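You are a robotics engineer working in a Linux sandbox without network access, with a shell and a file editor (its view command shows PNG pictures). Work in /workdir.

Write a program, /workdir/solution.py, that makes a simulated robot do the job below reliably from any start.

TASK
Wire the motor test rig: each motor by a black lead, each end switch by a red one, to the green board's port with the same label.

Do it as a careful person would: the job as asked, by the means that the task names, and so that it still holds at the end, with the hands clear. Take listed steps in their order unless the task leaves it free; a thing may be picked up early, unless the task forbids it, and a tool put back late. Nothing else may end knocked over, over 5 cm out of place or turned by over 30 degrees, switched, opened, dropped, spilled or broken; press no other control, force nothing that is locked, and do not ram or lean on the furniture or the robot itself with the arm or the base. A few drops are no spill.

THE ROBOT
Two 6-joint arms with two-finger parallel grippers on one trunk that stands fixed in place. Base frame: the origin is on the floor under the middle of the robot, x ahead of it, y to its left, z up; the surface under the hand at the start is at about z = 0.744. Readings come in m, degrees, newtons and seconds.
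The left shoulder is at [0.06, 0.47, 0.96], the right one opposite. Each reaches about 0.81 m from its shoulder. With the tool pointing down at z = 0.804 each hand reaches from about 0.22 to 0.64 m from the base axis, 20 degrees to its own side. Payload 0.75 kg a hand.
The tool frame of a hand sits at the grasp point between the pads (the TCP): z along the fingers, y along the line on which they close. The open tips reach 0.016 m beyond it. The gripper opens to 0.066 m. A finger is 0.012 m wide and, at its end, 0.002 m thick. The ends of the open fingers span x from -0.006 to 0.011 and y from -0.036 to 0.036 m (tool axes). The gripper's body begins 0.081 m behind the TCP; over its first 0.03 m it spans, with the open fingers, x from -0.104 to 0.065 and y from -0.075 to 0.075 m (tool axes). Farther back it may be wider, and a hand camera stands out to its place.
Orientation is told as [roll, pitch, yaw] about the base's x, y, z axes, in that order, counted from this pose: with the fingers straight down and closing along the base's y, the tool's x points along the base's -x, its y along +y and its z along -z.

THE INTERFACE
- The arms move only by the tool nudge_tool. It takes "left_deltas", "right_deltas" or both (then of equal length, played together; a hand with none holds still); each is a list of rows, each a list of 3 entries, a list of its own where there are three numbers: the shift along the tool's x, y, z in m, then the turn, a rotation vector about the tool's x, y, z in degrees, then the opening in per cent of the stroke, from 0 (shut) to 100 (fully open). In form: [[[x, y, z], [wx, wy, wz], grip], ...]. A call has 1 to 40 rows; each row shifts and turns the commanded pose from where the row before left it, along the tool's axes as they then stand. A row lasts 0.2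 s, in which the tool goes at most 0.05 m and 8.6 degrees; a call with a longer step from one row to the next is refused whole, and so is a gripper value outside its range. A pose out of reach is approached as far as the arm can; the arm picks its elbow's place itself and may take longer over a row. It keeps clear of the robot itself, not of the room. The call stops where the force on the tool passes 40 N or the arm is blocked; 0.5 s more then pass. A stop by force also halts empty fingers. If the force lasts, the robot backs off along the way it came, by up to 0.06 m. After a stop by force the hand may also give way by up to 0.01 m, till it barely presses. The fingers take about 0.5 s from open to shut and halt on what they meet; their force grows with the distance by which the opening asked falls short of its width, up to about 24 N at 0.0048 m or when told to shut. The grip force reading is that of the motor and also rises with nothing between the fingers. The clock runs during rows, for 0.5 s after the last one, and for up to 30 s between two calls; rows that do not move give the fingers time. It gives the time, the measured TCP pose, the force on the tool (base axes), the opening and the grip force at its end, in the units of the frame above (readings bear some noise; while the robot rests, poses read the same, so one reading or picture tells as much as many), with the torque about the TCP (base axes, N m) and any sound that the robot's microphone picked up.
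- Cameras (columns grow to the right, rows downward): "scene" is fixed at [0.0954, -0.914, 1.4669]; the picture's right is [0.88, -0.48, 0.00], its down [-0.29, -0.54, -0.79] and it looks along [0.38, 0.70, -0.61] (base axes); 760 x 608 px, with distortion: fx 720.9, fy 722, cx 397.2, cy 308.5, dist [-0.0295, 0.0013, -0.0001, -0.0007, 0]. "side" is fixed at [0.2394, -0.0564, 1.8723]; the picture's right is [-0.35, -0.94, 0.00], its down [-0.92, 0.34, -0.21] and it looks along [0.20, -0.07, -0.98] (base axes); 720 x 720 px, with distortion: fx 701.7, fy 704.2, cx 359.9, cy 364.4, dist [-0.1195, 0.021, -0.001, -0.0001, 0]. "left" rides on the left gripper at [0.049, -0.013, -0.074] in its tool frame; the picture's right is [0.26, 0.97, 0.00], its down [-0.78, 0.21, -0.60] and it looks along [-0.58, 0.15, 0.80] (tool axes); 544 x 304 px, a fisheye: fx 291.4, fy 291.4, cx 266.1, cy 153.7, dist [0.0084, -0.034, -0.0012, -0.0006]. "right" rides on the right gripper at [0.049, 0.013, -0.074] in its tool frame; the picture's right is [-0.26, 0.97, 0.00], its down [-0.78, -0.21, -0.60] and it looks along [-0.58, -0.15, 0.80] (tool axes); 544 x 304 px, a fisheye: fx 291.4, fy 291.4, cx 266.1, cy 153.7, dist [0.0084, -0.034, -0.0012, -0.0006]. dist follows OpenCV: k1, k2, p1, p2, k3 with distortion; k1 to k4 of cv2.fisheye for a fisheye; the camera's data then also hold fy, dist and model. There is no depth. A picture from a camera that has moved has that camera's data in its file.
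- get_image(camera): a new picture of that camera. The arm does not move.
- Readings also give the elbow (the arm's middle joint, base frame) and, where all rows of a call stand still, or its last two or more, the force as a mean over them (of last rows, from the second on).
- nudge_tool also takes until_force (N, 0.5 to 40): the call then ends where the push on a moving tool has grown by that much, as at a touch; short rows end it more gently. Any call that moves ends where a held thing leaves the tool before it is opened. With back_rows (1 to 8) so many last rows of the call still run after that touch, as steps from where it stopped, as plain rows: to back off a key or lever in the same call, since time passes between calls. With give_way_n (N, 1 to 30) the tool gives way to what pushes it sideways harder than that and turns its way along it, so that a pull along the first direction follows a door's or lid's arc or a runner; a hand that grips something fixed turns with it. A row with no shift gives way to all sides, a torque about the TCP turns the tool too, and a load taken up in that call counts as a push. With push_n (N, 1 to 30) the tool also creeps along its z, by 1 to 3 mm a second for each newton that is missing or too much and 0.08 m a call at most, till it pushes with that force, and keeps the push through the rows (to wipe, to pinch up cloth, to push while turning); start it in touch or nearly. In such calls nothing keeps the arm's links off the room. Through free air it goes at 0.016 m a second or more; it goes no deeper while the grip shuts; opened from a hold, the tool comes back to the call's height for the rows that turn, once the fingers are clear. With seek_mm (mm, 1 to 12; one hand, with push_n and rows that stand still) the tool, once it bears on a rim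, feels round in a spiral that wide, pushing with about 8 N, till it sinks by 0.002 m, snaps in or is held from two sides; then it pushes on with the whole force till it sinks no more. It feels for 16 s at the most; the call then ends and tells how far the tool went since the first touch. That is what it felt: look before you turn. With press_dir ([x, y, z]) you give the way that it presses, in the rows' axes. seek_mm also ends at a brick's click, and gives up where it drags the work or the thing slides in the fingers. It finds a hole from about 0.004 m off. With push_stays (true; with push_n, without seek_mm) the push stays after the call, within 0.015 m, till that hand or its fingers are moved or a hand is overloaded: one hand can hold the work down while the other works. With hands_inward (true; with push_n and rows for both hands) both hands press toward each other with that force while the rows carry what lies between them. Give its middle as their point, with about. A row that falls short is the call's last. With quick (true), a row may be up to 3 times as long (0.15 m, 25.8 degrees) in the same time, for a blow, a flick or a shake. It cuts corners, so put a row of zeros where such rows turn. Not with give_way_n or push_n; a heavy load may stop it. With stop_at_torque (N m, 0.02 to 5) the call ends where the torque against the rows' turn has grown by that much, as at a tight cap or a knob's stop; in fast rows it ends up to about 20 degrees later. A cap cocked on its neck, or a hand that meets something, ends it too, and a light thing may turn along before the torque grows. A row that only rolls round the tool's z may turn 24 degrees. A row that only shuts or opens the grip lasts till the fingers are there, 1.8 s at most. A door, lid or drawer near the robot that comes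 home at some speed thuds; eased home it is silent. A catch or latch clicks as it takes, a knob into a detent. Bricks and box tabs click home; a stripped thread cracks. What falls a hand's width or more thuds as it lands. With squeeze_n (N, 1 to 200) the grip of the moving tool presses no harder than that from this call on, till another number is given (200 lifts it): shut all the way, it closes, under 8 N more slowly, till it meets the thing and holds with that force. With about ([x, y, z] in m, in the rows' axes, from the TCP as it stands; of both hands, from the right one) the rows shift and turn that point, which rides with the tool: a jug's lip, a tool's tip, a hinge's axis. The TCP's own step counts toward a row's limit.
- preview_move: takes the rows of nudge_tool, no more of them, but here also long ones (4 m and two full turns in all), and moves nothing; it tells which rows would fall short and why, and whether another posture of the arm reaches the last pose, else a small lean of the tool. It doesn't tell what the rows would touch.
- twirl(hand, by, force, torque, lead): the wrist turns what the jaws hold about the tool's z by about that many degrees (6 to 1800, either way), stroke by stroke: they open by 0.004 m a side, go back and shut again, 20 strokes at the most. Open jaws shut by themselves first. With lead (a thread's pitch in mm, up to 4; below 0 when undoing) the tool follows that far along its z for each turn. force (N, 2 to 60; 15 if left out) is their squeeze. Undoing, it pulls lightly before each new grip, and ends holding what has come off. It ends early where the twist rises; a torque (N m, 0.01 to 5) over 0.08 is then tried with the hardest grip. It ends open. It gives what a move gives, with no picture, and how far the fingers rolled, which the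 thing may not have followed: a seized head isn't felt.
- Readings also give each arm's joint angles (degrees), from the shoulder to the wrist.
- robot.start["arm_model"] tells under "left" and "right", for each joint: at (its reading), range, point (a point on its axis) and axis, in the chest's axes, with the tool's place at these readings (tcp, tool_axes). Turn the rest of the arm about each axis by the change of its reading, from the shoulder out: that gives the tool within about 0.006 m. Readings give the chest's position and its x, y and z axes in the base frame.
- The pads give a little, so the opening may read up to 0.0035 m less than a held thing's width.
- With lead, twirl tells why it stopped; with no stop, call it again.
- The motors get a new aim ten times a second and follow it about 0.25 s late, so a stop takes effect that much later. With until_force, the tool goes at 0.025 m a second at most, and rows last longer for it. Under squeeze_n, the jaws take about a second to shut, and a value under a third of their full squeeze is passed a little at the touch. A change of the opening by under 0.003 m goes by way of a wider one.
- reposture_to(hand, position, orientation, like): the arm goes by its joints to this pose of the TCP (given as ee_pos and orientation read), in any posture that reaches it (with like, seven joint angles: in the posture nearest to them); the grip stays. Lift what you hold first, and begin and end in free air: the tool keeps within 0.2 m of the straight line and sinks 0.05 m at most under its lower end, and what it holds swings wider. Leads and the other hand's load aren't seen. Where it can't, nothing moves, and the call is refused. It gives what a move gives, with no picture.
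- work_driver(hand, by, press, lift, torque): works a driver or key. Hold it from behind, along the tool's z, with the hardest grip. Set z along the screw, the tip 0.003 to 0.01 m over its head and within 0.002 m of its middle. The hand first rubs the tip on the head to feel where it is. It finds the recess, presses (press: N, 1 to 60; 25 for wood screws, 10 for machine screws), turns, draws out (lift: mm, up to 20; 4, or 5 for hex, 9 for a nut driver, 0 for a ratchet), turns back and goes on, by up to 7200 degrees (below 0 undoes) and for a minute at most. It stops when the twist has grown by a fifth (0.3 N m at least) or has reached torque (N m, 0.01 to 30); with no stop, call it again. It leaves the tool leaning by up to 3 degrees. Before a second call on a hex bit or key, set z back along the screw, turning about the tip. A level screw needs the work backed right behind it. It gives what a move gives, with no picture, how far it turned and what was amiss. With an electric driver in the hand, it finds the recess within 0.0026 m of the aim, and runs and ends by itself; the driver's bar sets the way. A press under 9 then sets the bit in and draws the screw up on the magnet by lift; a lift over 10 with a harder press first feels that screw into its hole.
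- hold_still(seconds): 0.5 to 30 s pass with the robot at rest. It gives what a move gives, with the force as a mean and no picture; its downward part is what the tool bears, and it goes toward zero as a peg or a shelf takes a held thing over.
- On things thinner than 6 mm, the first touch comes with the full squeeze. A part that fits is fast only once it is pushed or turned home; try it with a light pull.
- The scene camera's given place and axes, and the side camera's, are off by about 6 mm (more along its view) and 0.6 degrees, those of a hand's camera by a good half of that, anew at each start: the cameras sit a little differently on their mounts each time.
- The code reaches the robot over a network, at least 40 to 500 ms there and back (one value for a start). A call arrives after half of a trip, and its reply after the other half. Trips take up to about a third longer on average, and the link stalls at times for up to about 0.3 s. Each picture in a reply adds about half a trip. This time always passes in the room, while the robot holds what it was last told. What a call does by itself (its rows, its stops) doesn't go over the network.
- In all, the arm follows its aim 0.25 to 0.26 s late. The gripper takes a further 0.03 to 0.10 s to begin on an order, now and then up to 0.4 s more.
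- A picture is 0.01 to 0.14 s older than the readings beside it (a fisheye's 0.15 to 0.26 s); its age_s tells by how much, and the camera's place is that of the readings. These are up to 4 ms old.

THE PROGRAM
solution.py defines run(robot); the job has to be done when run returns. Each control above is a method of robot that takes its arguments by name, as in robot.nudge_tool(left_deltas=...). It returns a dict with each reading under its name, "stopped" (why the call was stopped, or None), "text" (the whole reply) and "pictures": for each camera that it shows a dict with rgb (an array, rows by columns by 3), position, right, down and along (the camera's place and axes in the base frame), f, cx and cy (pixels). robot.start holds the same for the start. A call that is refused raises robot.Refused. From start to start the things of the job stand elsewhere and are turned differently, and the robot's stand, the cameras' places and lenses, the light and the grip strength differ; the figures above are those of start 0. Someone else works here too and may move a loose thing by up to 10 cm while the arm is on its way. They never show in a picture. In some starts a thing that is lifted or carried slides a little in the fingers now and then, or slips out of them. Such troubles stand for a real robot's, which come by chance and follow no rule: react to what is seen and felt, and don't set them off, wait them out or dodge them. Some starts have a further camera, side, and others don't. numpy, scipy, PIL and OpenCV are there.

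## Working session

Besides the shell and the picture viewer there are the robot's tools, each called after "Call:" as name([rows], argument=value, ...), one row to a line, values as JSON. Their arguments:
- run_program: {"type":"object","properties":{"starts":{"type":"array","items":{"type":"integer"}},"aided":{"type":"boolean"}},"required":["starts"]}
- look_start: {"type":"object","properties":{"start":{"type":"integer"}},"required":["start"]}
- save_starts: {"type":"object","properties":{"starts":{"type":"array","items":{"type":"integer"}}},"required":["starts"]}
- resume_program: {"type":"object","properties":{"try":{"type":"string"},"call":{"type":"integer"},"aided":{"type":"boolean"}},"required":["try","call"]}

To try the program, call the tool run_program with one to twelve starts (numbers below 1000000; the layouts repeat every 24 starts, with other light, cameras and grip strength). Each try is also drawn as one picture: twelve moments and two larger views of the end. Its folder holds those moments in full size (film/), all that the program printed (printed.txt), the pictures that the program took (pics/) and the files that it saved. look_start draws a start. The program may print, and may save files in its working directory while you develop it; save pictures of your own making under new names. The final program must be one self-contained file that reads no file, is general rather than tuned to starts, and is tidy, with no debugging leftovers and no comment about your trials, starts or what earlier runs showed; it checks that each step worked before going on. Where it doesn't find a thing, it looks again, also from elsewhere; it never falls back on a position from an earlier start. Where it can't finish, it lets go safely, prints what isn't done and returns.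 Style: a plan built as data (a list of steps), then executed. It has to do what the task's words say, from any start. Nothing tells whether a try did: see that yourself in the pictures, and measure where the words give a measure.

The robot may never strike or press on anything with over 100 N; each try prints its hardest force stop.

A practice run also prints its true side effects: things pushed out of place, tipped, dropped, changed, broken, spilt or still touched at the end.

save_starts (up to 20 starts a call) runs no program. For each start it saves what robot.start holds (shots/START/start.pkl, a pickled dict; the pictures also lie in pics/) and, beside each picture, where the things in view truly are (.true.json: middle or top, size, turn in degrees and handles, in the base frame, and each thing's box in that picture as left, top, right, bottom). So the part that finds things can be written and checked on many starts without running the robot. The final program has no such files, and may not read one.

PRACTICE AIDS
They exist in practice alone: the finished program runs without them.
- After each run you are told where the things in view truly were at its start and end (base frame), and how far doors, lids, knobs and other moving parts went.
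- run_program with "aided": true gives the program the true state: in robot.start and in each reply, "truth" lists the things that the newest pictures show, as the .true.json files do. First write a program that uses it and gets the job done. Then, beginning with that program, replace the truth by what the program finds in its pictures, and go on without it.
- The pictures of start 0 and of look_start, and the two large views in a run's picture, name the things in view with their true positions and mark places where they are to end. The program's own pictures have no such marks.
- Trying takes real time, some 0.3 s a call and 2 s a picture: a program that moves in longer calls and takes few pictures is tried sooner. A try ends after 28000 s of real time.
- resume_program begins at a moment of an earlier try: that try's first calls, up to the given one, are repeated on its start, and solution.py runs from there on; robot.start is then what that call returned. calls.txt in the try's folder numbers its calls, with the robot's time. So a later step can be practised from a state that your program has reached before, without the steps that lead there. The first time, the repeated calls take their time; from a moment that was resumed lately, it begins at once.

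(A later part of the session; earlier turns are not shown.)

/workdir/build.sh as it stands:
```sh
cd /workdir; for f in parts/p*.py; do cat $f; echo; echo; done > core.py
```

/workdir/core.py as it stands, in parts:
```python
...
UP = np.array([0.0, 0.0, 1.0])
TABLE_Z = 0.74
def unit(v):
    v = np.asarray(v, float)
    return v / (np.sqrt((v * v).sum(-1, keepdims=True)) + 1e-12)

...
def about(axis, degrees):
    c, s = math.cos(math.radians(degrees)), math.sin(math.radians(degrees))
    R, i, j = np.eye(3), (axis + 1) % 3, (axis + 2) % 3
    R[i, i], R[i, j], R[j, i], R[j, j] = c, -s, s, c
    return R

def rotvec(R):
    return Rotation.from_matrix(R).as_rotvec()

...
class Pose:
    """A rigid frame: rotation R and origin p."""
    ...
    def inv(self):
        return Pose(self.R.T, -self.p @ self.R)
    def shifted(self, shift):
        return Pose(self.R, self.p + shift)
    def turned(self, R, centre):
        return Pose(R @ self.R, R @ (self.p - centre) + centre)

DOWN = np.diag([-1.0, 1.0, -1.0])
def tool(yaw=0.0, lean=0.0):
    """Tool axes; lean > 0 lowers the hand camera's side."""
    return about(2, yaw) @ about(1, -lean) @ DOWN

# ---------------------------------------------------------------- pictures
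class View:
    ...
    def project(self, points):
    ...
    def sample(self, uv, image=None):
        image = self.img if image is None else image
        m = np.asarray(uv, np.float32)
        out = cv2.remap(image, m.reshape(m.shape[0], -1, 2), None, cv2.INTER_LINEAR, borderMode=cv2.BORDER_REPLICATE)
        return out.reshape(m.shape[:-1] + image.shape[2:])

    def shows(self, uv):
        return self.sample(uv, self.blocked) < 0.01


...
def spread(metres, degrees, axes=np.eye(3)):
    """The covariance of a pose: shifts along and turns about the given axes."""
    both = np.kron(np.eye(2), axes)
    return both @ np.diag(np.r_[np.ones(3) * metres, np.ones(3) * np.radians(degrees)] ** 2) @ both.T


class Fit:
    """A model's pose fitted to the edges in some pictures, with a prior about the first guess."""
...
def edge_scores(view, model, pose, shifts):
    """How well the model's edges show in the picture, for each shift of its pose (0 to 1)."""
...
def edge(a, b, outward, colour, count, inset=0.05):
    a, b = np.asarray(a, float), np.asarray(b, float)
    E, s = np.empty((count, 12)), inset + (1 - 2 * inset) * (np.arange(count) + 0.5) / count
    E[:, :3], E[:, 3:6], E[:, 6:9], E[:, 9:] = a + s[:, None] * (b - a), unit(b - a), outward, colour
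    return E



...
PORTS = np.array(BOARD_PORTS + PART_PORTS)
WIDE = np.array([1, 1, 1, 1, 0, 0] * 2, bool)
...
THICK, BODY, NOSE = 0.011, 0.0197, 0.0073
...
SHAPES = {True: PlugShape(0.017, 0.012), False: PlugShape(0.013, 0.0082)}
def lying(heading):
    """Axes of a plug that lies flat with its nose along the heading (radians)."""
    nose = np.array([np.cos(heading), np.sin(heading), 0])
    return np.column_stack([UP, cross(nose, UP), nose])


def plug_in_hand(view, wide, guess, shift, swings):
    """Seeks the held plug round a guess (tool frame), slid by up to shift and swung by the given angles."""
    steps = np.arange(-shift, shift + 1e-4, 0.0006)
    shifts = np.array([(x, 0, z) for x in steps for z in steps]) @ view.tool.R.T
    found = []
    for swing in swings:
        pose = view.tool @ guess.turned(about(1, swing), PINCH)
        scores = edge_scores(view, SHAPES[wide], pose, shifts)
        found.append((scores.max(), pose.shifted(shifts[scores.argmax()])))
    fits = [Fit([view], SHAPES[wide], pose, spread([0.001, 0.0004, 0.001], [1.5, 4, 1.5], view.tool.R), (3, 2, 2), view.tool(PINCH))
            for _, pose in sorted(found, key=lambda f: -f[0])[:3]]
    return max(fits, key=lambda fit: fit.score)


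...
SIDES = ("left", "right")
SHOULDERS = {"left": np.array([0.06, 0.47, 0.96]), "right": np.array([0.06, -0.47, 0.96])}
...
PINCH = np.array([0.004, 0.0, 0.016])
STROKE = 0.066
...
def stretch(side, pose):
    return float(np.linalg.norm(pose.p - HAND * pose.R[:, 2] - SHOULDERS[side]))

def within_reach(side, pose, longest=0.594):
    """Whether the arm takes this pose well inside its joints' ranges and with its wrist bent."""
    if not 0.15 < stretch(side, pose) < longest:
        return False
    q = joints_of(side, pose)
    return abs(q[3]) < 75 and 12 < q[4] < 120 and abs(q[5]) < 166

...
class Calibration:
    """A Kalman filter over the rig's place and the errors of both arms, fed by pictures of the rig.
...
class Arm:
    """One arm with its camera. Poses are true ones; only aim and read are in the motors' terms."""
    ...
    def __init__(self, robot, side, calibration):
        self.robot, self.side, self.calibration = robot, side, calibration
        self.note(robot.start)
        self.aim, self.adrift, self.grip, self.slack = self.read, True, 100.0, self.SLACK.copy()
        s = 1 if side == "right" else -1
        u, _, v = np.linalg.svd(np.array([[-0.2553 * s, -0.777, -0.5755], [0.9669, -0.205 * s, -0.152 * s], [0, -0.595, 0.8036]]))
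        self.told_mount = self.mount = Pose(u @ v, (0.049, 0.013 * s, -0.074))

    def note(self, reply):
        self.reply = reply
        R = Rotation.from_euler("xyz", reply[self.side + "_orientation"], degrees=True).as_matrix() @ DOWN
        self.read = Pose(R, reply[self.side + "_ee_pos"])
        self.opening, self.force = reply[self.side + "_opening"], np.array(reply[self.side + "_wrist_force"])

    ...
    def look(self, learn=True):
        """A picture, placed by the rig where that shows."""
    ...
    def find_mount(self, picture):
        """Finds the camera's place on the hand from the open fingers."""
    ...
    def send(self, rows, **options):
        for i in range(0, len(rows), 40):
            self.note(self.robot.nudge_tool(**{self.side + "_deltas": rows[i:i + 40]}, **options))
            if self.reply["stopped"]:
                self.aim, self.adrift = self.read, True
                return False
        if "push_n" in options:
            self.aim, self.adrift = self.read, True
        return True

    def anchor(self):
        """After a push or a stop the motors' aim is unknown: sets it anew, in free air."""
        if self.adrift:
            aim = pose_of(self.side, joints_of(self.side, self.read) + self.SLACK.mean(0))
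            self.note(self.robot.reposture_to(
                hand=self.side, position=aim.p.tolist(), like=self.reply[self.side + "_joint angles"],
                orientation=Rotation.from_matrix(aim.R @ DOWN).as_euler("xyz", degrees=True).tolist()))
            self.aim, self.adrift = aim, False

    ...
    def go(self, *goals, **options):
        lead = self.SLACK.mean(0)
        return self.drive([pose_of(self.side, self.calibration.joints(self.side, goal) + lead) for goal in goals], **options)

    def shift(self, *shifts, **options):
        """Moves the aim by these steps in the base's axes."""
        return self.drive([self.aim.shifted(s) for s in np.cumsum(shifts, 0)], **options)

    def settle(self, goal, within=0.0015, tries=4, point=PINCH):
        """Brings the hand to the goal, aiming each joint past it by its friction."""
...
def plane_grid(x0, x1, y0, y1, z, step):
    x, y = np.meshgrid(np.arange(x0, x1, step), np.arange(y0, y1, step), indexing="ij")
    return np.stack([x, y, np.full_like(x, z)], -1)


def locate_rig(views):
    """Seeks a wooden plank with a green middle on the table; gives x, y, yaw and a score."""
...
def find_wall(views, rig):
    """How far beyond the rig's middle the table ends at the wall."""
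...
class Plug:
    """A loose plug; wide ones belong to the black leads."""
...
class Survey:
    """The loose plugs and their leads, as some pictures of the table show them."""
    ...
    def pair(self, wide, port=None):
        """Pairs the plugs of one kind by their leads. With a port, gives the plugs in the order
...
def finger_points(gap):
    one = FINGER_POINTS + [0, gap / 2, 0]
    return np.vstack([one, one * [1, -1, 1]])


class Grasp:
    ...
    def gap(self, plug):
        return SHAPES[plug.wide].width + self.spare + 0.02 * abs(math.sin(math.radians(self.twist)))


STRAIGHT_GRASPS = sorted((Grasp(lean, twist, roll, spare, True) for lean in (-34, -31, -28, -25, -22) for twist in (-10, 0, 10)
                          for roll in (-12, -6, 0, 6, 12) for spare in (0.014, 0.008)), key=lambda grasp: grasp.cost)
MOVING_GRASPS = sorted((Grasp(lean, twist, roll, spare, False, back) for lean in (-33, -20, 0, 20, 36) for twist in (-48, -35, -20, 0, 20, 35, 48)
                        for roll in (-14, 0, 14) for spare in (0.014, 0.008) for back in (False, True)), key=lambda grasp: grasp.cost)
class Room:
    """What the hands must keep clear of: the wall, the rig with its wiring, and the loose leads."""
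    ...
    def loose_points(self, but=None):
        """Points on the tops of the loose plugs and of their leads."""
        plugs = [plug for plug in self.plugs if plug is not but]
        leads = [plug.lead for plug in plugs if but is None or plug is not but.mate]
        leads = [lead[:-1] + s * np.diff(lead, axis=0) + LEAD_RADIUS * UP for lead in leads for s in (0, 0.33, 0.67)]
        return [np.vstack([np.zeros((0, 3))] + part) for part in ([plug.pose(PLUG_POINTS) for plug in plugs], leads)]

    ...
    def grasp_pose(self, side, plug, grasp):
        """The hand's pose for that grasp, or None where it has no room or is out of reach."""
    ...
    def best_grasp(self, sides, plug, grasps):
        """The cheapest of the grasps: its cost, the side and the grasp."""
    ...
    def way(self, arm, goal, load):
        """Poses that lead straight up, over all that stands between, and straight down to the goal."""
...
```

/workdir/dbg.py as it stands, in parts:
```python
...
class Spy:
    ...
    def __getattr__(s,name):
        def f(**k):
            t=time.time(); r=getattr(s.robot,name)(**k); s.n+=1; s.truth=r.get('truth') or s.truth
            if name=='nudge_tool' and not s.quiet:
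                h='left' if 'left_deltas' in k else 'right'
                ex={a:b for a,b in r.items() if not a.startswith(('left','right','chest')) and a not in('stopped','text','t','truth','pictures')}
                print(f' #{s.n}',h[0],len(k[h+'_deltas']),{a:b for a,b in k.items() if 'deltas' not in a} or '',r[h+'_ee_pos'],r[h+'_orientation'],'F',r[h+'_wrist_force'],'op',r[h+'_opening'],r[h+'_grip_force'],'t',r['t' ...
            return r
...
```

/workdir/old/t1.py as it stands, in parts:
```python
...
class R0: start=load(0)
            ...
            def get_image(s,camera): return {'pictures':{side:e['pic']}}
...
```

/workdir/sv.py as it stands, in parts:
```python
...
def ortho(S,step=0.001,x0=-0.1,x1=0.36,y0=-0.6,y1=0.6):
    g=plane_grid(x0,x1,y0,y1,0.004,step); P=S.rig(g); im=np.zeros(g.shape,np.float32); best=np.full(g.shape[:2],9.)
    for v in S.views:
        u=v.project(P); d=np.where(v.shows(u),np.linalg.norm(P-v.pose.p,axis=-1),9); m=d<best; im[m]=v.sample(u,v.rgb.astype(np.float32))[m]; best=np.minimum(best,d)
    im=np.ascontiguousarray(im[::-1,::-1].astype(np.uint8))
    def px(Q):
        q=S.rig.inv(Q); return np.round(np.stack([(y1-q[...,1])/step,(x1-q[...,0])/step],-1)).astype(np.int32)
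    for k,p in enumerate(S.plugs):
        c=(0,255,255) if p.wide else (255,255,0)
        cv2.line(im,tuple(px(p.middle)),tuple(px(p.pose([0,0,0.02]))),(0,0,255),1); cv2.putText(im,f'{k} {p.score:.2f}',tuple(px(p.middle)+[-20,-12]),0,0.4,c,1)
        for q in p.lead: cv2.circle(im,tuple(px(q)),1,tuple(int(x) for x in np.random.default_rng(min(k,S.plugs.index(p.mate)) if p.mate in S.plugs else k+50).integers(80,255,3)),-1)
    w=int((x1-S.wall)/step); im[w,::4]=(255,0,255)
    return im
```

```bash
cd /workdir && python - <<'EOF'
s=open('parts/p2_models.py').read()
a=s.index("def plug_in_hand")
s=s[:a]+'''def seek_plug(view, wide, guesses, shifts, covariance, reaches):
    """The best fit of a plug, begun from the most promising of these poses, each at its best shift."""
    found = []
    for pose in guesses:
        scores = edge_scores(view, SHAPES[wide], pose, shifts)
        found.append((scores.max(), pose.shifted(shifts[scores.argmax()])))
    fits = [Fit([view], SHAPES[wide], pose, covariance, reaches, pose([0, 0, -0.01])) for _, pose in sorted(found, key=lambda f: -f[0])[:3]]
    return max(fits, key=lambda fit: fit.score)


def plug_in_hand(view, wide, guess, slide, swing):
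    """Seeks the held plug round a guess in the tool's frame, slid and swung by up to so much."""
    view.blocked = view.rim
    steps = np.arange(-slide, slide + 1e-4, 0.0006)
    shifts = np.array([(x, 0, z) for x in steps for z in steps]) @ view.tool.R.T
    guesses = [view.tool @ guess.turned(about(1, a), PINCH) for a in np.arange(-swing, swing + 1, 4)]
    return seek_plug(view, wide, guesses, shifts, spread([0.001, 0.0004, 0.001], [1.5, 4, 1.5], view.tool.R), (3, 2, 2))


def plug_at_rest(view, wide, guess, within):
    """Seeks a lying plug round a guess: flat at first, and then tilted."""
    shifts, middle = plane_grid(-within, within, -within, within, 0, 0.0009).reshape(-1, 3), guess([0, 0, -0.01])
    guesses = [guess.turned(about(2, a), middle) for a in np.arange(-1, 1.1, 0.5) * within * 1300]
    fit = seek_plug(view, wide, guesses, shifts, spread([0.0015, 0.002, 0.002], [6, 5, 5], guess.R), (6, 4, 3, 2, 2))
    if fit.score < 0.6:
        guesses = [guess.turned(guess.R @ about(1, a) @ about(2, b) @ guess.R.T, middle).shifted(0.00015 * max(abs(a), abs(b)) * UP)
                   for a in (-35, -18, 0, 18, 35) for b in (-25, 0, 25)]
        tilted = seek_plug(view, wide, guesses, shifts, spread(0.003, 10), (8, 6, 4, 3, 2, 2))
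        fit = tilted if tilted.score > fit.score + 0.04 else fit
    return fit
'''
open('parts/p2_models.py','w').write(s)
s=open('parts/p3_arm.py').read()
s=s.replace('''        self.robot, self.side, self.calibration = robot, side, calibration
''','''        self.robot, self.side, self.calibration, self.heard = robot, side, calibration, ""
''')
s=s.replace('''        self.reply = reply
''','''        self.reply, self.heard = reply, self.heard + str(reply.get("heard") or "")
''')
open('parts/p3_arm.py','w').write(s)
EOF
cat > parts/p7_job.py <<'EOF'
# ---------------------------------------------------------------- the job
SWING = 15.0        # degrees between the fingers and a plug that is held for plugging in
PIVOT_X = 0.082     # where the pinch is when a plug stands upright against the plank's far edge
NO_LOAD = np.zeros((0, 3))


class Trouble(Exception):
    """Something didn't work as it should; the job looks again and has another go."""


def swing_of(held):
    return math.degrees(math.atan2(held.R[0, 2], held.R[2, 2]))


def load_of(held, wide):
    return held(np.vstack([SHAPES[wide].body, SHAPES[wide].nose]))


class Job:
    def __init__(self, robot):
        self.robot, self.filled, self.wall, self.carried, self.shunned = robot, set(), 0.3, None, []
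        self.calibration = Calibration(0, 0, 0)
        self.arms = {side: Arm(robot, side, self.calibration) for side in SIDES}
        self.parked = dict.fromkeys(SIDES, False)
        self.room = None

    @property
    def rig(self):
        return self.calibration.rig()

    # ---- moving about
    def travel(self, arm, goal, load=NO_LOAD, gap=None):
        for other in self.arms.values():
            if other is not arm and not self.parked[other.side]:
                self.park(other)
        self.parked[arm.side] = False
        self.move(arm, goal, load, gap)

    def move(self, arm, goal, load=NO_LOAD, gap=None):
        arm.anchor()
        if not arm.go(*self.room.way(arm, goal, load), gap=gap, rest=1):
            raise Trouble(arm.reply["stopped"])

    def park(self, arm):
        self.move(arm, Pose(tool(), SHOULDERS[arm.side] * [0, 1.1, 0] + [0.28, 0, 1.05]), gap=STROKE)
        self.parked[arm.side] = True

    def station(self, side, y, back=0.0):
        """A pose from which the hand's camera sees the rig and the table at this y of the rig."""
        poses = (self.rig @ Pose(tool(0, min(130 * b - 10, 0)), [-back - b, y, 0.24]) for b in np.arange(0, 0.2, 0.01))
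        return next((pose for pose in poses if within_reach(side, pose)), None)

    def pictures(self, ys, back=0.0):
        """Pictures from above these places along the rig, each by the nearer arm."""
        views = []
        for side in sorted(SIDES, key=lambda side: self.parked[side]):
            sign, arm = np.sign(SHOULDERS[side][1]), self.arms[side]
            for y in sorted(ys, key=lambda y: sign * y):
                pose = self.station(side, y, back)
                if pose and sign * self.rig([0, y, 0])[1] >= 0:
                    self.travel(arm, pose, gap=STROKE)
                    views.append(arm.look())
        return views

    # ---- getting to know the place
    def find_rig(self):
        pictures = self.robot.start["pictures"]
        for arm in self.arms.values():
            arm.find_mount(pictures[arm.side])
        x, y, yaw, score = locate_rig([View(picture) for picture in pictures.values()])
        self.calibration.x[:3] = x, y, yaw
        self.room = Room(self.rig, self.wall, (), [])
        for arm in self.arms.values():
            self.park(arm)

    def calibrate(self, side):
        arm, sign, seen = self.arms[side], np.sign(SHOULDERS[side][1]), 0
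        for yaw, lean, x, z in ((0, 0, -0.04, 0.24), (70, -15, 0, 0.18), (-70, -15, 0, 0.18), (0, 0, -0.06, 0.2), (-40, 0, -0.04, 0.26), (40, 0, -0.04, 0.16)):
            poses = (self.rig @ Pose(tool(sign * yaw, lean), [x, sign * y, z]) for y in np.arange(0.1, 0.5, 0.01))
            self.travel(arm, next(pose for pose in poses if sign * pose.p[1] > 0.05 and within_reach(side, pose)), gap=STROKE)
            seen += arm.look().rig is not None
            if seen == 3:
                return
        raise Trouble("the %s hand's camera doesn't make out the rig" % side)

    def survey(self, port=None):
        """Looks over the table. With a port, gives the plug at the other end of that port's lead."""
        views = self.pictures((np.arange(8) - 3.5) * 0.135)
        self.wall = find_wall(views, self.rig)
        survey = Survey(views, self.rig, self.wall, self.filled)
        ranked = [entry for wide in (False, True) for entry in survey.pair(wide, port if port is not None and WIDE[port] == wide else None)]
        self.room = Room(self.rig, self.wall, self.filled, survey.plugs)
        return ranked[0][1] if ranked else None

    # ---- choosing
    def over_port(self, port, held, height):
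        return self.rig @ Pose(DOWN, PORTS[port] + (NOSE + height) * UP) @ held.inv

    def pluggers(self, port):
        held = Pose(about(1, SWING), PINCH + about(1, SWING) @ [0, 0, 0.014])
        return [side for side in SIDES if stretch(side, self.over_port(port, held, 0.02)) < 0.58]

    def way_to_take(self, plug, port):
        """The cost, side and grasp for getting this plug on its way to the port."""
        straight = self.room.best_grasp(self.pluggers(port), plug, STRAIGHT_GRASPS)
        if straight[0] < 5:
            return straight
        cost, side, grasp = self.room.best_grasp(SIDES, plug, MOVING_GRASPS)
        return min(straight, (cost + 6, side, grasp), key=lambda option: option[0])

    def choose(self, ports):
        """The loose plug to begin a lead with, and the port for it."""
        options = []
        for plug in self.room.plugs:
            if plug.wide != WIDE[ports[0]] or plug.mate is None:
                continue
            for first, second in (ports, ports[::-1]):
                mate, at = plug.mate, self.rig(PORTS[first] * [1, 1, 0])
                out = (mate.root - at) * [1, 1, 0]
                dragged = np.linalg.norm(out) - Survey.LENGTH[plug.wide] + 0.045
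                cost = max(dragged, -dragged - 0.06, 0) / 0.04 + np.linalg.norm(plug.middle - at) / 0.1
                cost += 3 * sum(np.linalg.norm(plug.middle - spot) < 0.02 for spot in self.shunned)
                if cost < 14 or not options:
                    lay = mate.pose
                    mate.pose = lay.shifted(-unit(out) * max(dragged, 0))
                    cost += 0.7 * min(self.way_to_take(mate, second)[0], 15)
                    mate.pose = lay
                    options.append((cost + self.way_to_take(plug, first)[0], plug, first))
        cost, plug, port = min(options, key=lambda option: option[0], default=(np.inf, None, None))
        if cost == np.inf:
            raise Trouble("no lead of the right colour can be taken")
        return plug, port

    # ---- handling a plug
    def pick(self, arm, plug, grasp):
        """Takes the plug after two closer looks; gives its pose in the hand."""
        self.travel(arm, grasp.pose(plug).shifted(0.06 * UP), gap=0.045)
        for height, within in ((0.02, 0.009), (0.0, 0.003)):
            fit = plug_at_rest(arm.look(), plug.wide, plug.pose, within)
            if fit.score < 0.45:
                raise Trouble("the plug isn't where it was seen")
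            plug.pose = fit.pose
            if height or not self.room.grasp_pose(arm.side, plug, grasp):
                grasp = self.room.best_grasp([arm.side], plug, [other for other in STRAIGHT_GRASPS + MOVING_GRASPS if other.straight == grasp.straight
                                                                 and np.linalg.norm(rotvec(other.R.T @ grasp.R)) < 0.3])[2]
            if grasp is None:
                raise Trouble("there is no room to take the plug")
            goal = self.room.grasp_pose(arm.side, plug, grasp)
            arm.grip = arm.grip if height else 100 * grasp.gap(plug) / STROKE
            if not arm.settle(goal.shifted(height * UP), tries=1 if height else 4):
                raise Trouble(arm.reply["stopped"])
        arm.go(gap=0, rest=4)
        held = arm.pose.inv @ plug.pose
        self.carried = (arm, plug, arm.pose, grasp, held)
        if not arm.shift(0.02 * UP, 0.025 * UP, step=0.015, rest=1) or arm.opening < 0.007:
            raise Trouble("the fingers hold no plug")
        return held

    def look_at_held(self, guess, slide, swing):
        """Finds how the carried plug sits in the fingers."""
        arm, plug = self.carried[:2]
        if abs(arm.opening + 0.001 - SHAPES[plug.wide].width) > 0.0014:
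            raise Trouble("the fingers don't hold the plug by its sides")
        view = arm.look()
        guess = Pose(about(1, swing_of(guess)), guess.p * [1, 0, 1])
        fit = plug_in_hand(view, plug.wide, guess, slide, swing)
        if fit.score < 0.5:
            fit = max(fit, plug_in_hand(view, plug.wide, guess, 0.008, 24), key=lambda fit: fit.score)
        if fit.score < 0.35:
            raise Trouble("the held plug isn't made out")
        held = view.tool.inv @ fit.pose
        self.carried = self.carried[:4] + (held,)
        x, _, z = held.inv(PINCH)
        if not (-0.021 < z < -0.007 and abs(x) < 0.0075):
            raise Trouble("the plug sits badly in the fingers")
        return held

    def pivot_pose(self, held, port, tether):
        """Where the held plug's nose is best set down beside the plank's far edge."""
        arm, plug = self.carried[:2]
        tip, options = held([0, 0, NOSE]), []
        plugs, leads = [self.rig.inv(points) for points in self.room.loose_points(plug)]
        here = self.rig.inv(arm.pose.p)[1]
        for lean in (20, 16, 12):
            R = self.rig.R @ tool(0, lean)
            for y in np.arange(-0.31, 0.311, 0.01):
                first, last = Pose(R, self.rig([0.086, y, 0.006]) - R @ tip), Pose(R, self.rig([PIVOT_X - 0.003, y, 0.019]) - R @ PINCH)
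                if within_reach(arm.side, first) and within_reach(arm.side, last) and self.room.fits(last):
                    cost = (20 - lean) / 8 + abs(y - here) / 0.15 + abs(y - PORTS[port, 1]) / 0.1
                    for points, price, half in ((plugs, 20, 0.025), (leads, 4, 0.02)):
                        cost += price * np.any((np.abs(points[:, 1] - y) < half) & (np.abs(points[:, 0] - 0.088) < 0.02) & (points[:, 2] < 0.02))
                    cost += sum(abs(y - PORTS[other, 1]) < 0.035 for other in self.filled)
                    if tether is not None:
                        cost += max(np.linalg.norm(PORTS[tether, :2] - [0.11, y]) - Survey.LENGTH[plug.wide] + 0.09, 0) / 0.005
                    options.append((cost, lean, first))
        if not options:
            raise Trouble("there is no place to set the plug upright")
        return min(options, key=lambda option: option[0])[1:]

    def set_upright(self, held, port, tether):
        """Swings the plug between the eased fingers, its nose against the plank's edge."""
        arm, plug = self.carried[:2]
        lean, goal = self.pivot_pose(held, port, tether)
        ahead, pinch = self.rig.R[:, 0], lambda: self.rig.inv(arm.pose(PINCH))[0]
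        self.travel(arm, goal.shifted(0.025 * UP), load_of(held, plug.wide))
        held = self.look_at_held(held, 0.002, 4)
        arm.settle(Pose(goal.R, self.rig([0.086, self.rig.inv(goal.p)[1], 0.006]) - goal.R @ held([0, 0, NOSE])), tries=2)
        arm.go(rest=8, push_n=2, press_dir=(-UP @ arm.aim.R).tolist())
        arm.shift(-ahead * np.clip(self.rig.inv(arm.pose(held([0, 0, NOSE])))[0] - 0.078, 0.004, 0.014), step=0.003, rest=1)
        arm.go(squeeze_n=5, rest=2)
        end, radius = PIVOT_X + (SWING - lean) * 0.000385, 0.0225
        xs = np.linspace(pinch(), min(end + 0.004, pinch()), 6)
        rise = np.sqrt(radius ** 2 - np.minimum(xs - PIVOT_X, 0.02) ** 2) + np.minimum((xs[0] - xs) / 2, 0.003)
        arm.shift(*(ahead * np.diff(xs)[:, None] + UP * np.diff(rise)[:, None]), step=0.0015, rest=1)
        for _ in range(3):
            if pinch() > end + 0.0008:
                arm.shift(ahead * (end - pinch()), step=0.0015, rest=1)
        swing = lean + (pinch() - PIVOT_X) / 0.000385
        arm.go(squeeze_n=200, rest=3)
        arm.shift(0.008 * ahead + 0.004 * UP, 0.04 * UP + 0.01 * ahead, step=0.02, rest=1)
        return self.look_at_held(held.turned(about(1, swing - swing_of(held)), PINCH).shifted([-0.002, 0, 0]), 0.0048, 12)

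    def plug_in(self, held, port):
        """Pushes the held plug into the port till it snaps, and lets go."""
        arm, plug = self.carried[:2]
        self.travel(arm, self.over_port(port, held, 0.025), load_of(held, plug.wide))
        for _ in range(4):
            held = self.look_at_held(held, 0.0024, 4)
            arm.settle(self.over_port(port, held, 0.008), tries=1)
            arm.look()
            arm.settle(self.over_port(port, held, 0.004), within=0.001, tries=3, point=held([0, 0, NOSE]))
            arm.heard = ""
            arm.go(rest=5, push_n=14, seek_mm=4, press_dir=(-UP @ arm.aim.R).tolist())
            if "snap" in arm.heard:
                break
            arm.shift(0.03 * UP, step=0.01, rest=1)
            arm.anchor()
        else:
            raise Trouble("the plug doesn't snap into the port")
        self.filled.add(port)
        self.room = Room(self.rig, self.wall, self.filled, [other for other in self.room.plugs if other is not plug])
        self.let_go(arm, SHAPES[plug.wide].width + 0.01, -arm.pose.R[:, 2])

    def let_go(self, arm, gap, away):
        arm.go(gap=gap, rest=3, squeeze_n=200)
        self.carried = None
        arm.shift(0.02 * away, 0.03 * away, step=0.015, rest=1)

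    def set_down(self, port, tether):
        """Lays the carried plug on a free spot from which it can be taken straight to the port."""
        arm, plug, taken, grasp, held = self.carried
        heading = math.atan2(plug.pose.R[1, 2], plug.pose.R[0, 2]) + math.radians(grasp.twist)
        load, loose, was = load_of(held, plug.wide), self.room.loose_points(plug), self.rig.inv(plug.middle)
        spots = [(np.hypot(x - was[0], y - was[1]) / 0.08 + abs(spin) / 25 + max((was[:2] - (x, y)) @ plug.pose.R[:2, 2], 0) / 0.04, x, y, spin)
                 for x in np.arange(0.125, self.wall - 0.095, 0.02) for y in was[1] + np.arange(-0.3, 0.31, 0.025) for spin in range(-80, 81, 20)]
        best = (np.inf, None)
        for cost, x, y, spin in sorted(spots):
            if cost > best[0]:
                break
            spot, R = self.rig([x, y, THICK / 2]), about(2, spin) @ taken.R
            goal = Pose(R, spot - R @ PINCH)
            goal = goal.shifted((TABLE_Z + 0.0015 - goal(np.vstack([load, finger_points(0.03)]))[:, 2].min()) * UP)
            if abs(y) > 0.5 or not within_reach(arm.side, goal) or not self.room.fits(goal):
                continue
            for points, price, near in zip(loose, (8, 3), (0.04, 0.028)):
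                cost += price * (np.linalg.norm(points - spot, axis=1).min(initial=1) < near)
            if tether is not None:
                cost += max(np.linalg.norm(PORTS[tether, :2] - [x, y]) - Survey.LENGTH[plug.wide] + 0.04, 0) / 0.004
            for off in (-0.3, 0, 0.3):
                R = lying(heading + math.radians(spin) + off)
                ghost = Plug(Pose(R, spot + 0.01 * R[:, 2]), plug.wide, 0)
                poses = [(side, self.room.grasp_pose(side, ghost, STRAIGHT_GRASPS[0])) for side in self.pluggers(port)]
                cost += 0 if any(pose for _, pose in poses) else 3 + 8 * abs(y - PORTS[port, 1])
            best = min(best, (cost, goal), key=lambda option: option[0])
        goal = best[1] or taken.shifted(0.01 * UP)
        self.travel(arm, goal.shifted(0.02 * UP), load)
        arm.settle(goal, tries=2)
        self.let_go(arm, 0.036, UP)

    def advance(self, ports):
        """One go at a lead: a plug is plugged in, or laid where it can be taken better."""
        tether = next((port for port in ports if port in self.filled), None)
        plug = self.survey(tether)
        if tether is None:
            plug, port = self.choose(ports)
        elif plug is None:
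            raise Trouble("the lead's other plug isn't found")
        else:
            port = ports[ports[0] == tether]
        _, side, grasp = self.way_to_take(plug, port)
        if grasp is None:
            raise Trouble("the plug can't be reached")
        try:
            held = self.pick(self.arms[side], plug, grasp)
            if grasp.straight:
                held = self.look_at_held(held, 0.0036, 8)
                for _ in range(3):
                    if swing_of(held) > SWING + 11:
                        held = self.set_upright(held, port, tether)
                if swing_of(held) > SWING + 11:
                    raise Trouble("the plug doesn't swing upright")
                self.plug_in(held, port)
        except Trouble:
            self.shunned.append(plug.middle)
            raise
        finally:
            if self.carried and self.arms[side].opening > 0.002:
                self.set_down(port, tether)
            elif self.carried:
                self.let_go(self.arms[side], 0.036, UP)

    def wire(self, name, *ports):
        for _ in range(10):
            try:
                self.advance(ports)
            except Trouble as trouble:
                print("%s: %s" % (name, trouble))
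            if self.filled.issuperset(ports):
                return
        raise Trouble("%s isn't wired" % name)

    def clear_hands(self):
        for arm in self.arms.values():
            self.park(arm)


PLAN = [("find_rig",), ("calibrate", "left"), ("calibrate", "right"),
        ("wire", "Y STOP", 10, 5), ("wire", "X STOP", 11, 4), ("wire", "Z", 7, 2), ("wire", "Y", 8, 1), ("wire", "X", 6, 0), ("wire", "E", 9, 3),
        ("clear_hands",)]
EOF
cat > dev.py <<'EOF'
"""dev harness: logs to log.txt, pictures with fits, state pickles for resume"""
import sys,time,pickle,os,traceback,functools
import numpy as np, cv2, core
from core import *
np.set_printoptions(precision=1,suppress=True,linewidth=220)
LOG=None; ST=dict(n=0,last=None,fits=[],depth=0,t=0,truth=None,t0=time.time())
def log(*a):
    global LOG
    if LOG is None: LOG=open('log.txt','w',buffering=1)
    print(*a,file=LOG)
def fmt(x):
    if isinstance(x,Pose): n=x.R[:,2]; return f'P{x.p*1000}b{np.degrees(np.arctan2(n[0],n[2])):.0f}'
    if isinstance(x,Plug):
        n=x.pose.R[:,2]; return f"{'B' if x.wide else 'r'}{CAL[0].rig().inv(x.middle)*1000}h{np.degrees(np.arctan2(n[1],n[0])):.0f}"
    if isinstance(x,Arm): return x.side
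    if isinstance(x,Grasp): return f'G{x.args}'
    if isinstance(x,(tuple,list)): return '('+','.join(fmt(y) for y in x)+')'
    if isinstance(x,float): return f'{x:.3g}'
    if isinstance(x,np.ndarray): return 'arr'
    return str(x)
CAL=[None]
class Spy:
    def __init__(s,robot): s.robot=robot; s.start=robot.start; s.Refused=robot.Refused
    def __getattr__(s,name):
        if name.startswith('__'): raise AttributeError(name)
        def f(**k):
            r=getattr(s.robot,name)(**k); ST['n']+=1; ST['truth']=r.get('truth') or ST['truth']; ST['t']=r.get('t',ST['t'])
            if r.get('heard') or r.get('stopped'): log(f"  ! #{ST['n']} {name} heard={r.get('heard')} stopped={str(r.get('stopped'))[:110]}",*[v for a,v in r.items() if 'went since' in a and 'stopped' not in a])
            if name in('nudge_tool','reposture_to'):
                h=k.get('hand') or ('left' if 'left_deltas' in k else 'right')
                log(f"    #{ST['n']}",name[:3],h[0],len(k.get(h+'_deltas',[])),{a:b for a,b in k.items() if a in('push_n','squeeze_n','seek_mm')} or '',r[h+'_ee_pos'],r[h+'_orientation'],'F',r[h+'_wrist_force'],'op',r[h+'_opening'],'q',r[h+'_joint angles'][4:],'t',r['t'])
            return r
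        return f
def flush():
    if ST['last']:
        n,v=ST['last']; cv2.imwrite(f'p{n:03d}.png',v.rgb[...,::-1]); im=cv2.resize(v.rgb,None,fx=2,fy=2,interpolation=cv2.INTER_CUBIC)
        for f in ST['fits']:
            for u,g,sh in zip(f.u,f.good,f.shown):
                if sh: cv2.circle(im,tuple(int(x) for x in np.round((u+.5)*2-.5)),1,(0,255,255) if g else (255,0,255),-1)
        if ST['fits']: cv2.imwrite(f'd{n:03d}.jpg',im[...,::-1])
        pickle.dump(slim(v),open(f'p{n:03d}.pkl','wb'))
    ST['last']=None; ST['fits']=[]
def slim(v): return dict(pose=v.pose,tool=v.tool,f=v.f,c=v.c,k=v.k,fingers=np.packbits(v.fingers),rig=CAL[0].rig(),truth=ST['truth'],n=v.n)
def loadview(d,n):
    s=pickle.load(open(f'{d}/p{n:03d}.pkl','rb')); rgb=cv2.imread(f'{d}/p{n:03d}.png')[...,::-1].copy(); R=s['pose'].R
    v=View(dict(rgb=rgb,right=R[:,0],down=R[:,1],along=R[:,2],position=s['pose'].p,f=s['f'][0],fy=s['f'][1],cx=s['c'][0],cy=s['c'][1],dist=s['k'][:4],model='fisheye'))
    v.tool=s['tool']; v.fingers=np.unpackbits(s['fingers']).reshape(rgb.shape[:2]); v.blocked=np.maximum(v.rim,cv2.dilate(v.fingers,np.ones((5,5)))); v.rigpose=s['rig']; v.truth=s['truth']; v.n=n
    return v
def truth_near(p):
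    c=[t for t in ST['truth'] or [] if 'plug' in t['name']]
    if not c: return ''
    t=min(c,key=lambda t:np.linalg.norm(np.array(t['centre'])-p)); return f"TRUE d{(np.array(t['centre'])-p)*1000} yaw {t['yaw']} tilt {t['tilt']}"
def ortho(S,step=0.001,x0=-0.1,x1=0.34,y0=-0.56,y1=0.56):
    g=plane_grid(x0,x1,y0,y1,0.004,step); P=S.rig(g); im=np.zeros(g.shape,np.float32); best=np.full(g.shape[:2],9.)
    for v in S.views:
        u=v.project(P); d=np.where(v.shows(u),np.linalg.norm(P-v.pose.p,axis=-1),9); m=d<best; im[m]=v.sample(u,v.rgb.astype(np.float32))[m]; best=np.minimum(best,d)
    im=np.ascontiguousarray(im[::-1,::-1].astype(np.uint8))
    def px(Q):
        q=S.rig.inv(Q); return np.round(np.stack([(y1-q[...,1])/step,(x1-q[...,0])/step],-1)).astype(np.int32)
    for k,p in enumerate(S.plugs):
        c=(0,255,255) if p.wide else (255,255,0)
        cv2.line(im,tuple(px(p.middle)),tuple(px(p.pose([0,0,0.02]))),(0,0,255),1); cv2.putText(im,f'{k} {p.score:.2f}',tuple(px(p.middle)+[-20,-12]),0,0.4,c,1)
        for q in p.lead: cv2.circle(im,tuple(px(q)),1,tuple(int(x) for x in np.random.default_rng(min(k,S.plugs.index(p.mate)) if p.mate in S.plugs else k+50).integers(80,255,3)),-1)
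    return im
def hook():
    def wrap(owner,name,after):
        f=getattr(owner,name)
        @functools.wraps(f)
        def g(*a,**k):
            r=f(*a,**k); after(r,*a); return r
        setattr(owner,name,g)
    def looked(v,arm,*a):
        flush(); v.n=ST['n']; ST['last']=(ST['n'],v)
        log(f"    #{ST['n']} look {arm.side[0]}",v.rig and f'{v.rig.count} {v.rig.share:.2f} s{v.rig.strain:.0f} {v.rig.moved[:3]*1000}','pinch',CAL[0].rig().inv(v.tool(PINCH))*1000)
    wrap(Arm,'look',looked)
    def inhand(f,v,wide,guess,*a):
        ST['fits'].append(f); h=v.tool.inv@f.pose; log(f'   held {fmt(h)} pinch{h.inv(PINCH)*1000} score {f.score:.2f} (guess {fmt(guess)})',truth_near(f.pose([0,0,-0.0062])))
    wrap(core,'plug_in_hand',inhand)
    def atrest(f,v,wide,guess,*a):
        ST['fits'].append(f); log(f'   rest {fmt(Plug(f.pose,wide,0))} up{f.pose.R[2]*57.3} moved{(f.pose.p-guess.p)*1000} score {f.score:.2f}',truth_near(f.pose([0,0,-0.0062])))
    wrap(core,'plug_at_rest',atrest)
    def paired(r,S,wide,*a):
        if r: log('   ranked',fmt(r[:3]))
        if wide:
            log(f"   survey s{ST['n']:03d} views {[v.n for v in S.views]} wall {S.wall:.3f} plugs {len(S.plugs)} mated {sum(p.mate is not None for p in S.plugs)} scores",np.array([100*p.score for p in S.plugs]).astype(int)); cv2.imwrite(f"s{ST['n']:03d}.jpg",ortho(S)[...,::-1])
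    wrap(Survey,'pair',paired)
    for g in STRAIGHT_GRASPS+MOVING_GRASPS:
        z=lying(0)@g.R; g.args=f"{'S' if g.straight else 'M'} z{z[:,2]*57.3} tw{g.twist} sp{g.spare*1000:.0f}"
    for name in 'advance choose pick set_upright plug_in set_down calibrate check_ports'.split():
        def make(name,f):
            def g(self,*a):
                if name=='advance':
                    pickle.dump({k:v for k,v in self.__dict__.items() if k not in('robot','arms')}|dict(arms={s:{k:v for k,v in x.__dict__.items() if k!='robot'} for s,x in self.arms.items()}),open(f"st{ST['n']:03d}.pkl",'wb'))
                log(f"> #{ST['n']} t={ST['t']:.0f} real={time.time()-ST['t0']:.0f} {name}{fmt(a)}")
                try: r=f(self,*a)
                except Trouble as e: log(f"< #{ST['n']} {name} TROUBLE {e}"); raise
                if r is not None: log(f"< {name} {fmt(r)}")
                return r
            return g
        if hasattr(Job,name): setattr(Job,name,make(name,getattr(Job,name)))
def start(robot,state=None):
    hook(); r=Spy(robot)
    if state:
        r.start=robot.hold_still(seconds=0.5); ST['n']=int(state[-7:-4])+1
    job=Job(r)
    if state:
        d=pickle.load(open(state,'rb'))
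        for s,x in d.pop('arms').items(): job.arms[s].__dict__.update(x)
        job.__dict__.update(d)
    CAL[0]=job.calibration
    return job
def finish(job):
    flush()
    for c in ('scene','side'):
        try: cv2.imwrite(f'end_{c}.jpg',job.robot.get_image(camera=c)['pictures'][c]['rgb'][...,::-1])
        except Exception: pass
    print('filled',len(job.filled),f"t={ST['t']:.0f} real={time.time()-ST['t0']:.0f} cpu={time.process_time():.0f}")
def play(robot,plan,state=None):
    job=start(robot,state)
    try:
        for name,*args in plan: getattr(job,name)(*args)
    except Exception: log(traceback.format_exc()); print(traceback.format_exc()[-300:])
    finish(job)
EOF
sed -i '/^def ortho/,$d' sv.py; echo "from dev import ortho" >> sv.py
sh build.sh; cat > solution.py <<'EOF'
import sys; sys.path.insert(0,'/workdir')
import dev
def run(robot): dev.play(robot,dev.PLAN[:5]+dev.PLAN[-1:])
EOF
sed -i 's/for _ in range(10):\n            try/X/' parts/p7_job.py; python -c "import dev"
```

```text
(no output)
```

Call:
run_program(starts=[0,2], aided=true)

```text
start 0: the program ran to its end; ended at 461 s after 220 calls; force stops 0; side effects: none; picture: runs/017_start0/film.png
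truly, at the start (base frame, m): motor lead middle [0.453, 0.029, 0.744]; motor plug middle [0.409, 0.202, 0.746], turned 13.0 degrees; motor plug middle [0.492, -0.145, 0.745], turned 10.0 degrees; motor lead middle [0.462, -0.369, 0.743]; motor plug middle [0.451, -0.191, 0.745], turned 3.0 degrees; motor plug middle [0.473, -0.547, 0.745], turned 3.0 degrees; motor lead middle [0.59, -0.06, 0.743]; motor plug middle [0.584, 0.118, 0.745], turned 2.0 degrees; motor plug middle [0.597, -0.239, 0.745], turned 2.0 degrees; motor lead middle [0.541, -0.415, 0.744]; motor plug middle [0.535, -0.236, 0.746], turned 2.0 degrees; motor plug middle [0.542, -0.593, 0.745], turned 1.0 degrees; switch lead middle [0.441, 0.094, 0.743]; switch plug middle [0.45, 0.256, 0.745], turned -1.0 degrees; switch plug middle [0.441, -0.068, 0.745], turned 3.0 degrees; switch lead middle [0.548, -0.298, 0.743]
truly, at the end (base frame, m): motor lead middle [0.409, -0.134, 0.777]; motor plug middle [0.388, 0.034, 0.756], turned -5.0 degrees; motor plug middle [0.497, -0.264, 0.748], turned 58.0 degrees; motor lead middle [0.462, -0.369, 0.743]; motor plug middle [0.451, -0.191, 0.745], turned 3.0 degrees; motor plug middle [0.473, -0.547, 0.745], turned 3.0 degrees; motor lead middle [0.566, -0.066, 0.743]; motor plug middle [0.584, 0.112, 0.745], turned -7.0 degrees; motor plug middle [0.552, -0.244, 0.745], turned -4.0 degrees; motor lead middle [0.499, -0.302, 0.743]; motor plug middle [0.464, -0.128, 0.745], turned 12.0 degrees; motor plug middle [0.536, -0.477, 0.745], turned 10.0 degrees; switch lead middle [0.373, -0.233, 0.796]; switch plug middle [0.3, -0.322, 0.772], turned 90.0 degrees; switch plug middle [0.366, -0.13, 0.774], turned -91.0 degrees; switch lead middle [0.359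, -0.135, 0.796]
filled 4 t=460 real=808 cpu=66

start 2: the program ran to its end; ended at 1277 s after 507 calls; force stops 0; side effects: none; picture: runs/017_start2/film.png
truly, at the start (base frame, m): motor lead middle [0.427, 0.117, 0.743]; motor plug middle [0.376, 0.288, 0.745], turned 17.0 degrees; motor plug middle [0.478, -0.054, 0.746], turned 17.0 degrees; motor lead middle [0.446, -0.337, 0.744]; motor plug middle [0.44, -0.158, 0.745], turned 2.0 degrees; motor plug middle [0.451, -0.515, 0.745], turned 2.0 degrees; motor lead middle [0.562, 0.117, 0.743]; motor plug middle [0.553, 0.295, 0.745], turned 3.0 degrees; motor plug middle [0.57, -0.062, 0.745], turned 3.0 degrees; motor lead middle [0.511, -0.401, 0.743]; motor plug middle [0.568, -0.232, 0.745], turned -19.0 degrees; motor plug middle [0.455, -0.57, 0.745], turned -19.0 degrees; switch lead middle [0.463, 0.049, 0.743]; switch plug middle [0.473, 0.212, 0.745], turned -3.0 degrees; switch plug middle [0.453, -0.114, 0.745], turned -3.0 degrees; switch lead middle [0.428, -0.403, 0.743]
truly, at the end (base frame, m): motor lead middle [0.394, 0.037, 0.756]; motor plug middle [0.411, 0.213, 0.746], turned -8.0 degrees; motor plug middle [0.419, -0.132, 0.747], turned 22.0 degrees; motor lead middle [0.403, -0.157, 0.77]; motor plug middle [0.423, -0.04, 0.751], turned -71.0 degrees; motor plug middle [0.474, -0.133, 0.745], turned -178.0 degrees; motor lead middle [0.562, 0.117, 0.743]; motor plug middle [0.553, 0.295, 0.745], turned 3.0 degrees; motor plug middle [0.57, -0.062, 0.745], turned 3.0 degrees; motor lead middle [0.512, -0.401, 0.743]; motor plug middle [0.569, -0.231, 0.745], turned -16.0 degrees; motor plug middle [0.455, -0.57, 0.745], turned -19.0 degrees;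 switch lead middle [0.362, -0.067, 0.781]; switch plug middle [0.3, 0.012, 0.774], turned 90.0 degrees; switch plug middle [0.366, -0.18, 0.774], turned -90.0 degrees; switch lead middle [0.401, -0.243, 0.771]
X STOP: the fingers don't hold the plug by its sides
X STOP: the plug sits badly in the fingers
X STOP: the plug sits badly in the fingers
X STOP: the fingers don't hold the plug by its sides
X STOP: there is no room to take the plug
X STOP: there is no room to take the plug
X STOP: there is no room to take the plug
X STOP: there is no room to take the plug
X STOP: there is no room to take the plug
ck (most recent call last):
  File "/workdir/dev.py", line 121, in play
    for name,*args in plan: getattr(job,name)(*args)
                            ~~~~~~~~~~~~~~~~~^^^^^^^
  File "/workdir/core.py", line 1233, in wire
    raise Trouble("%s isn't wired" % name)
core.Trouble: X STOP isn't wired

filled 3 t=1274 real=2466 cpu=185
```

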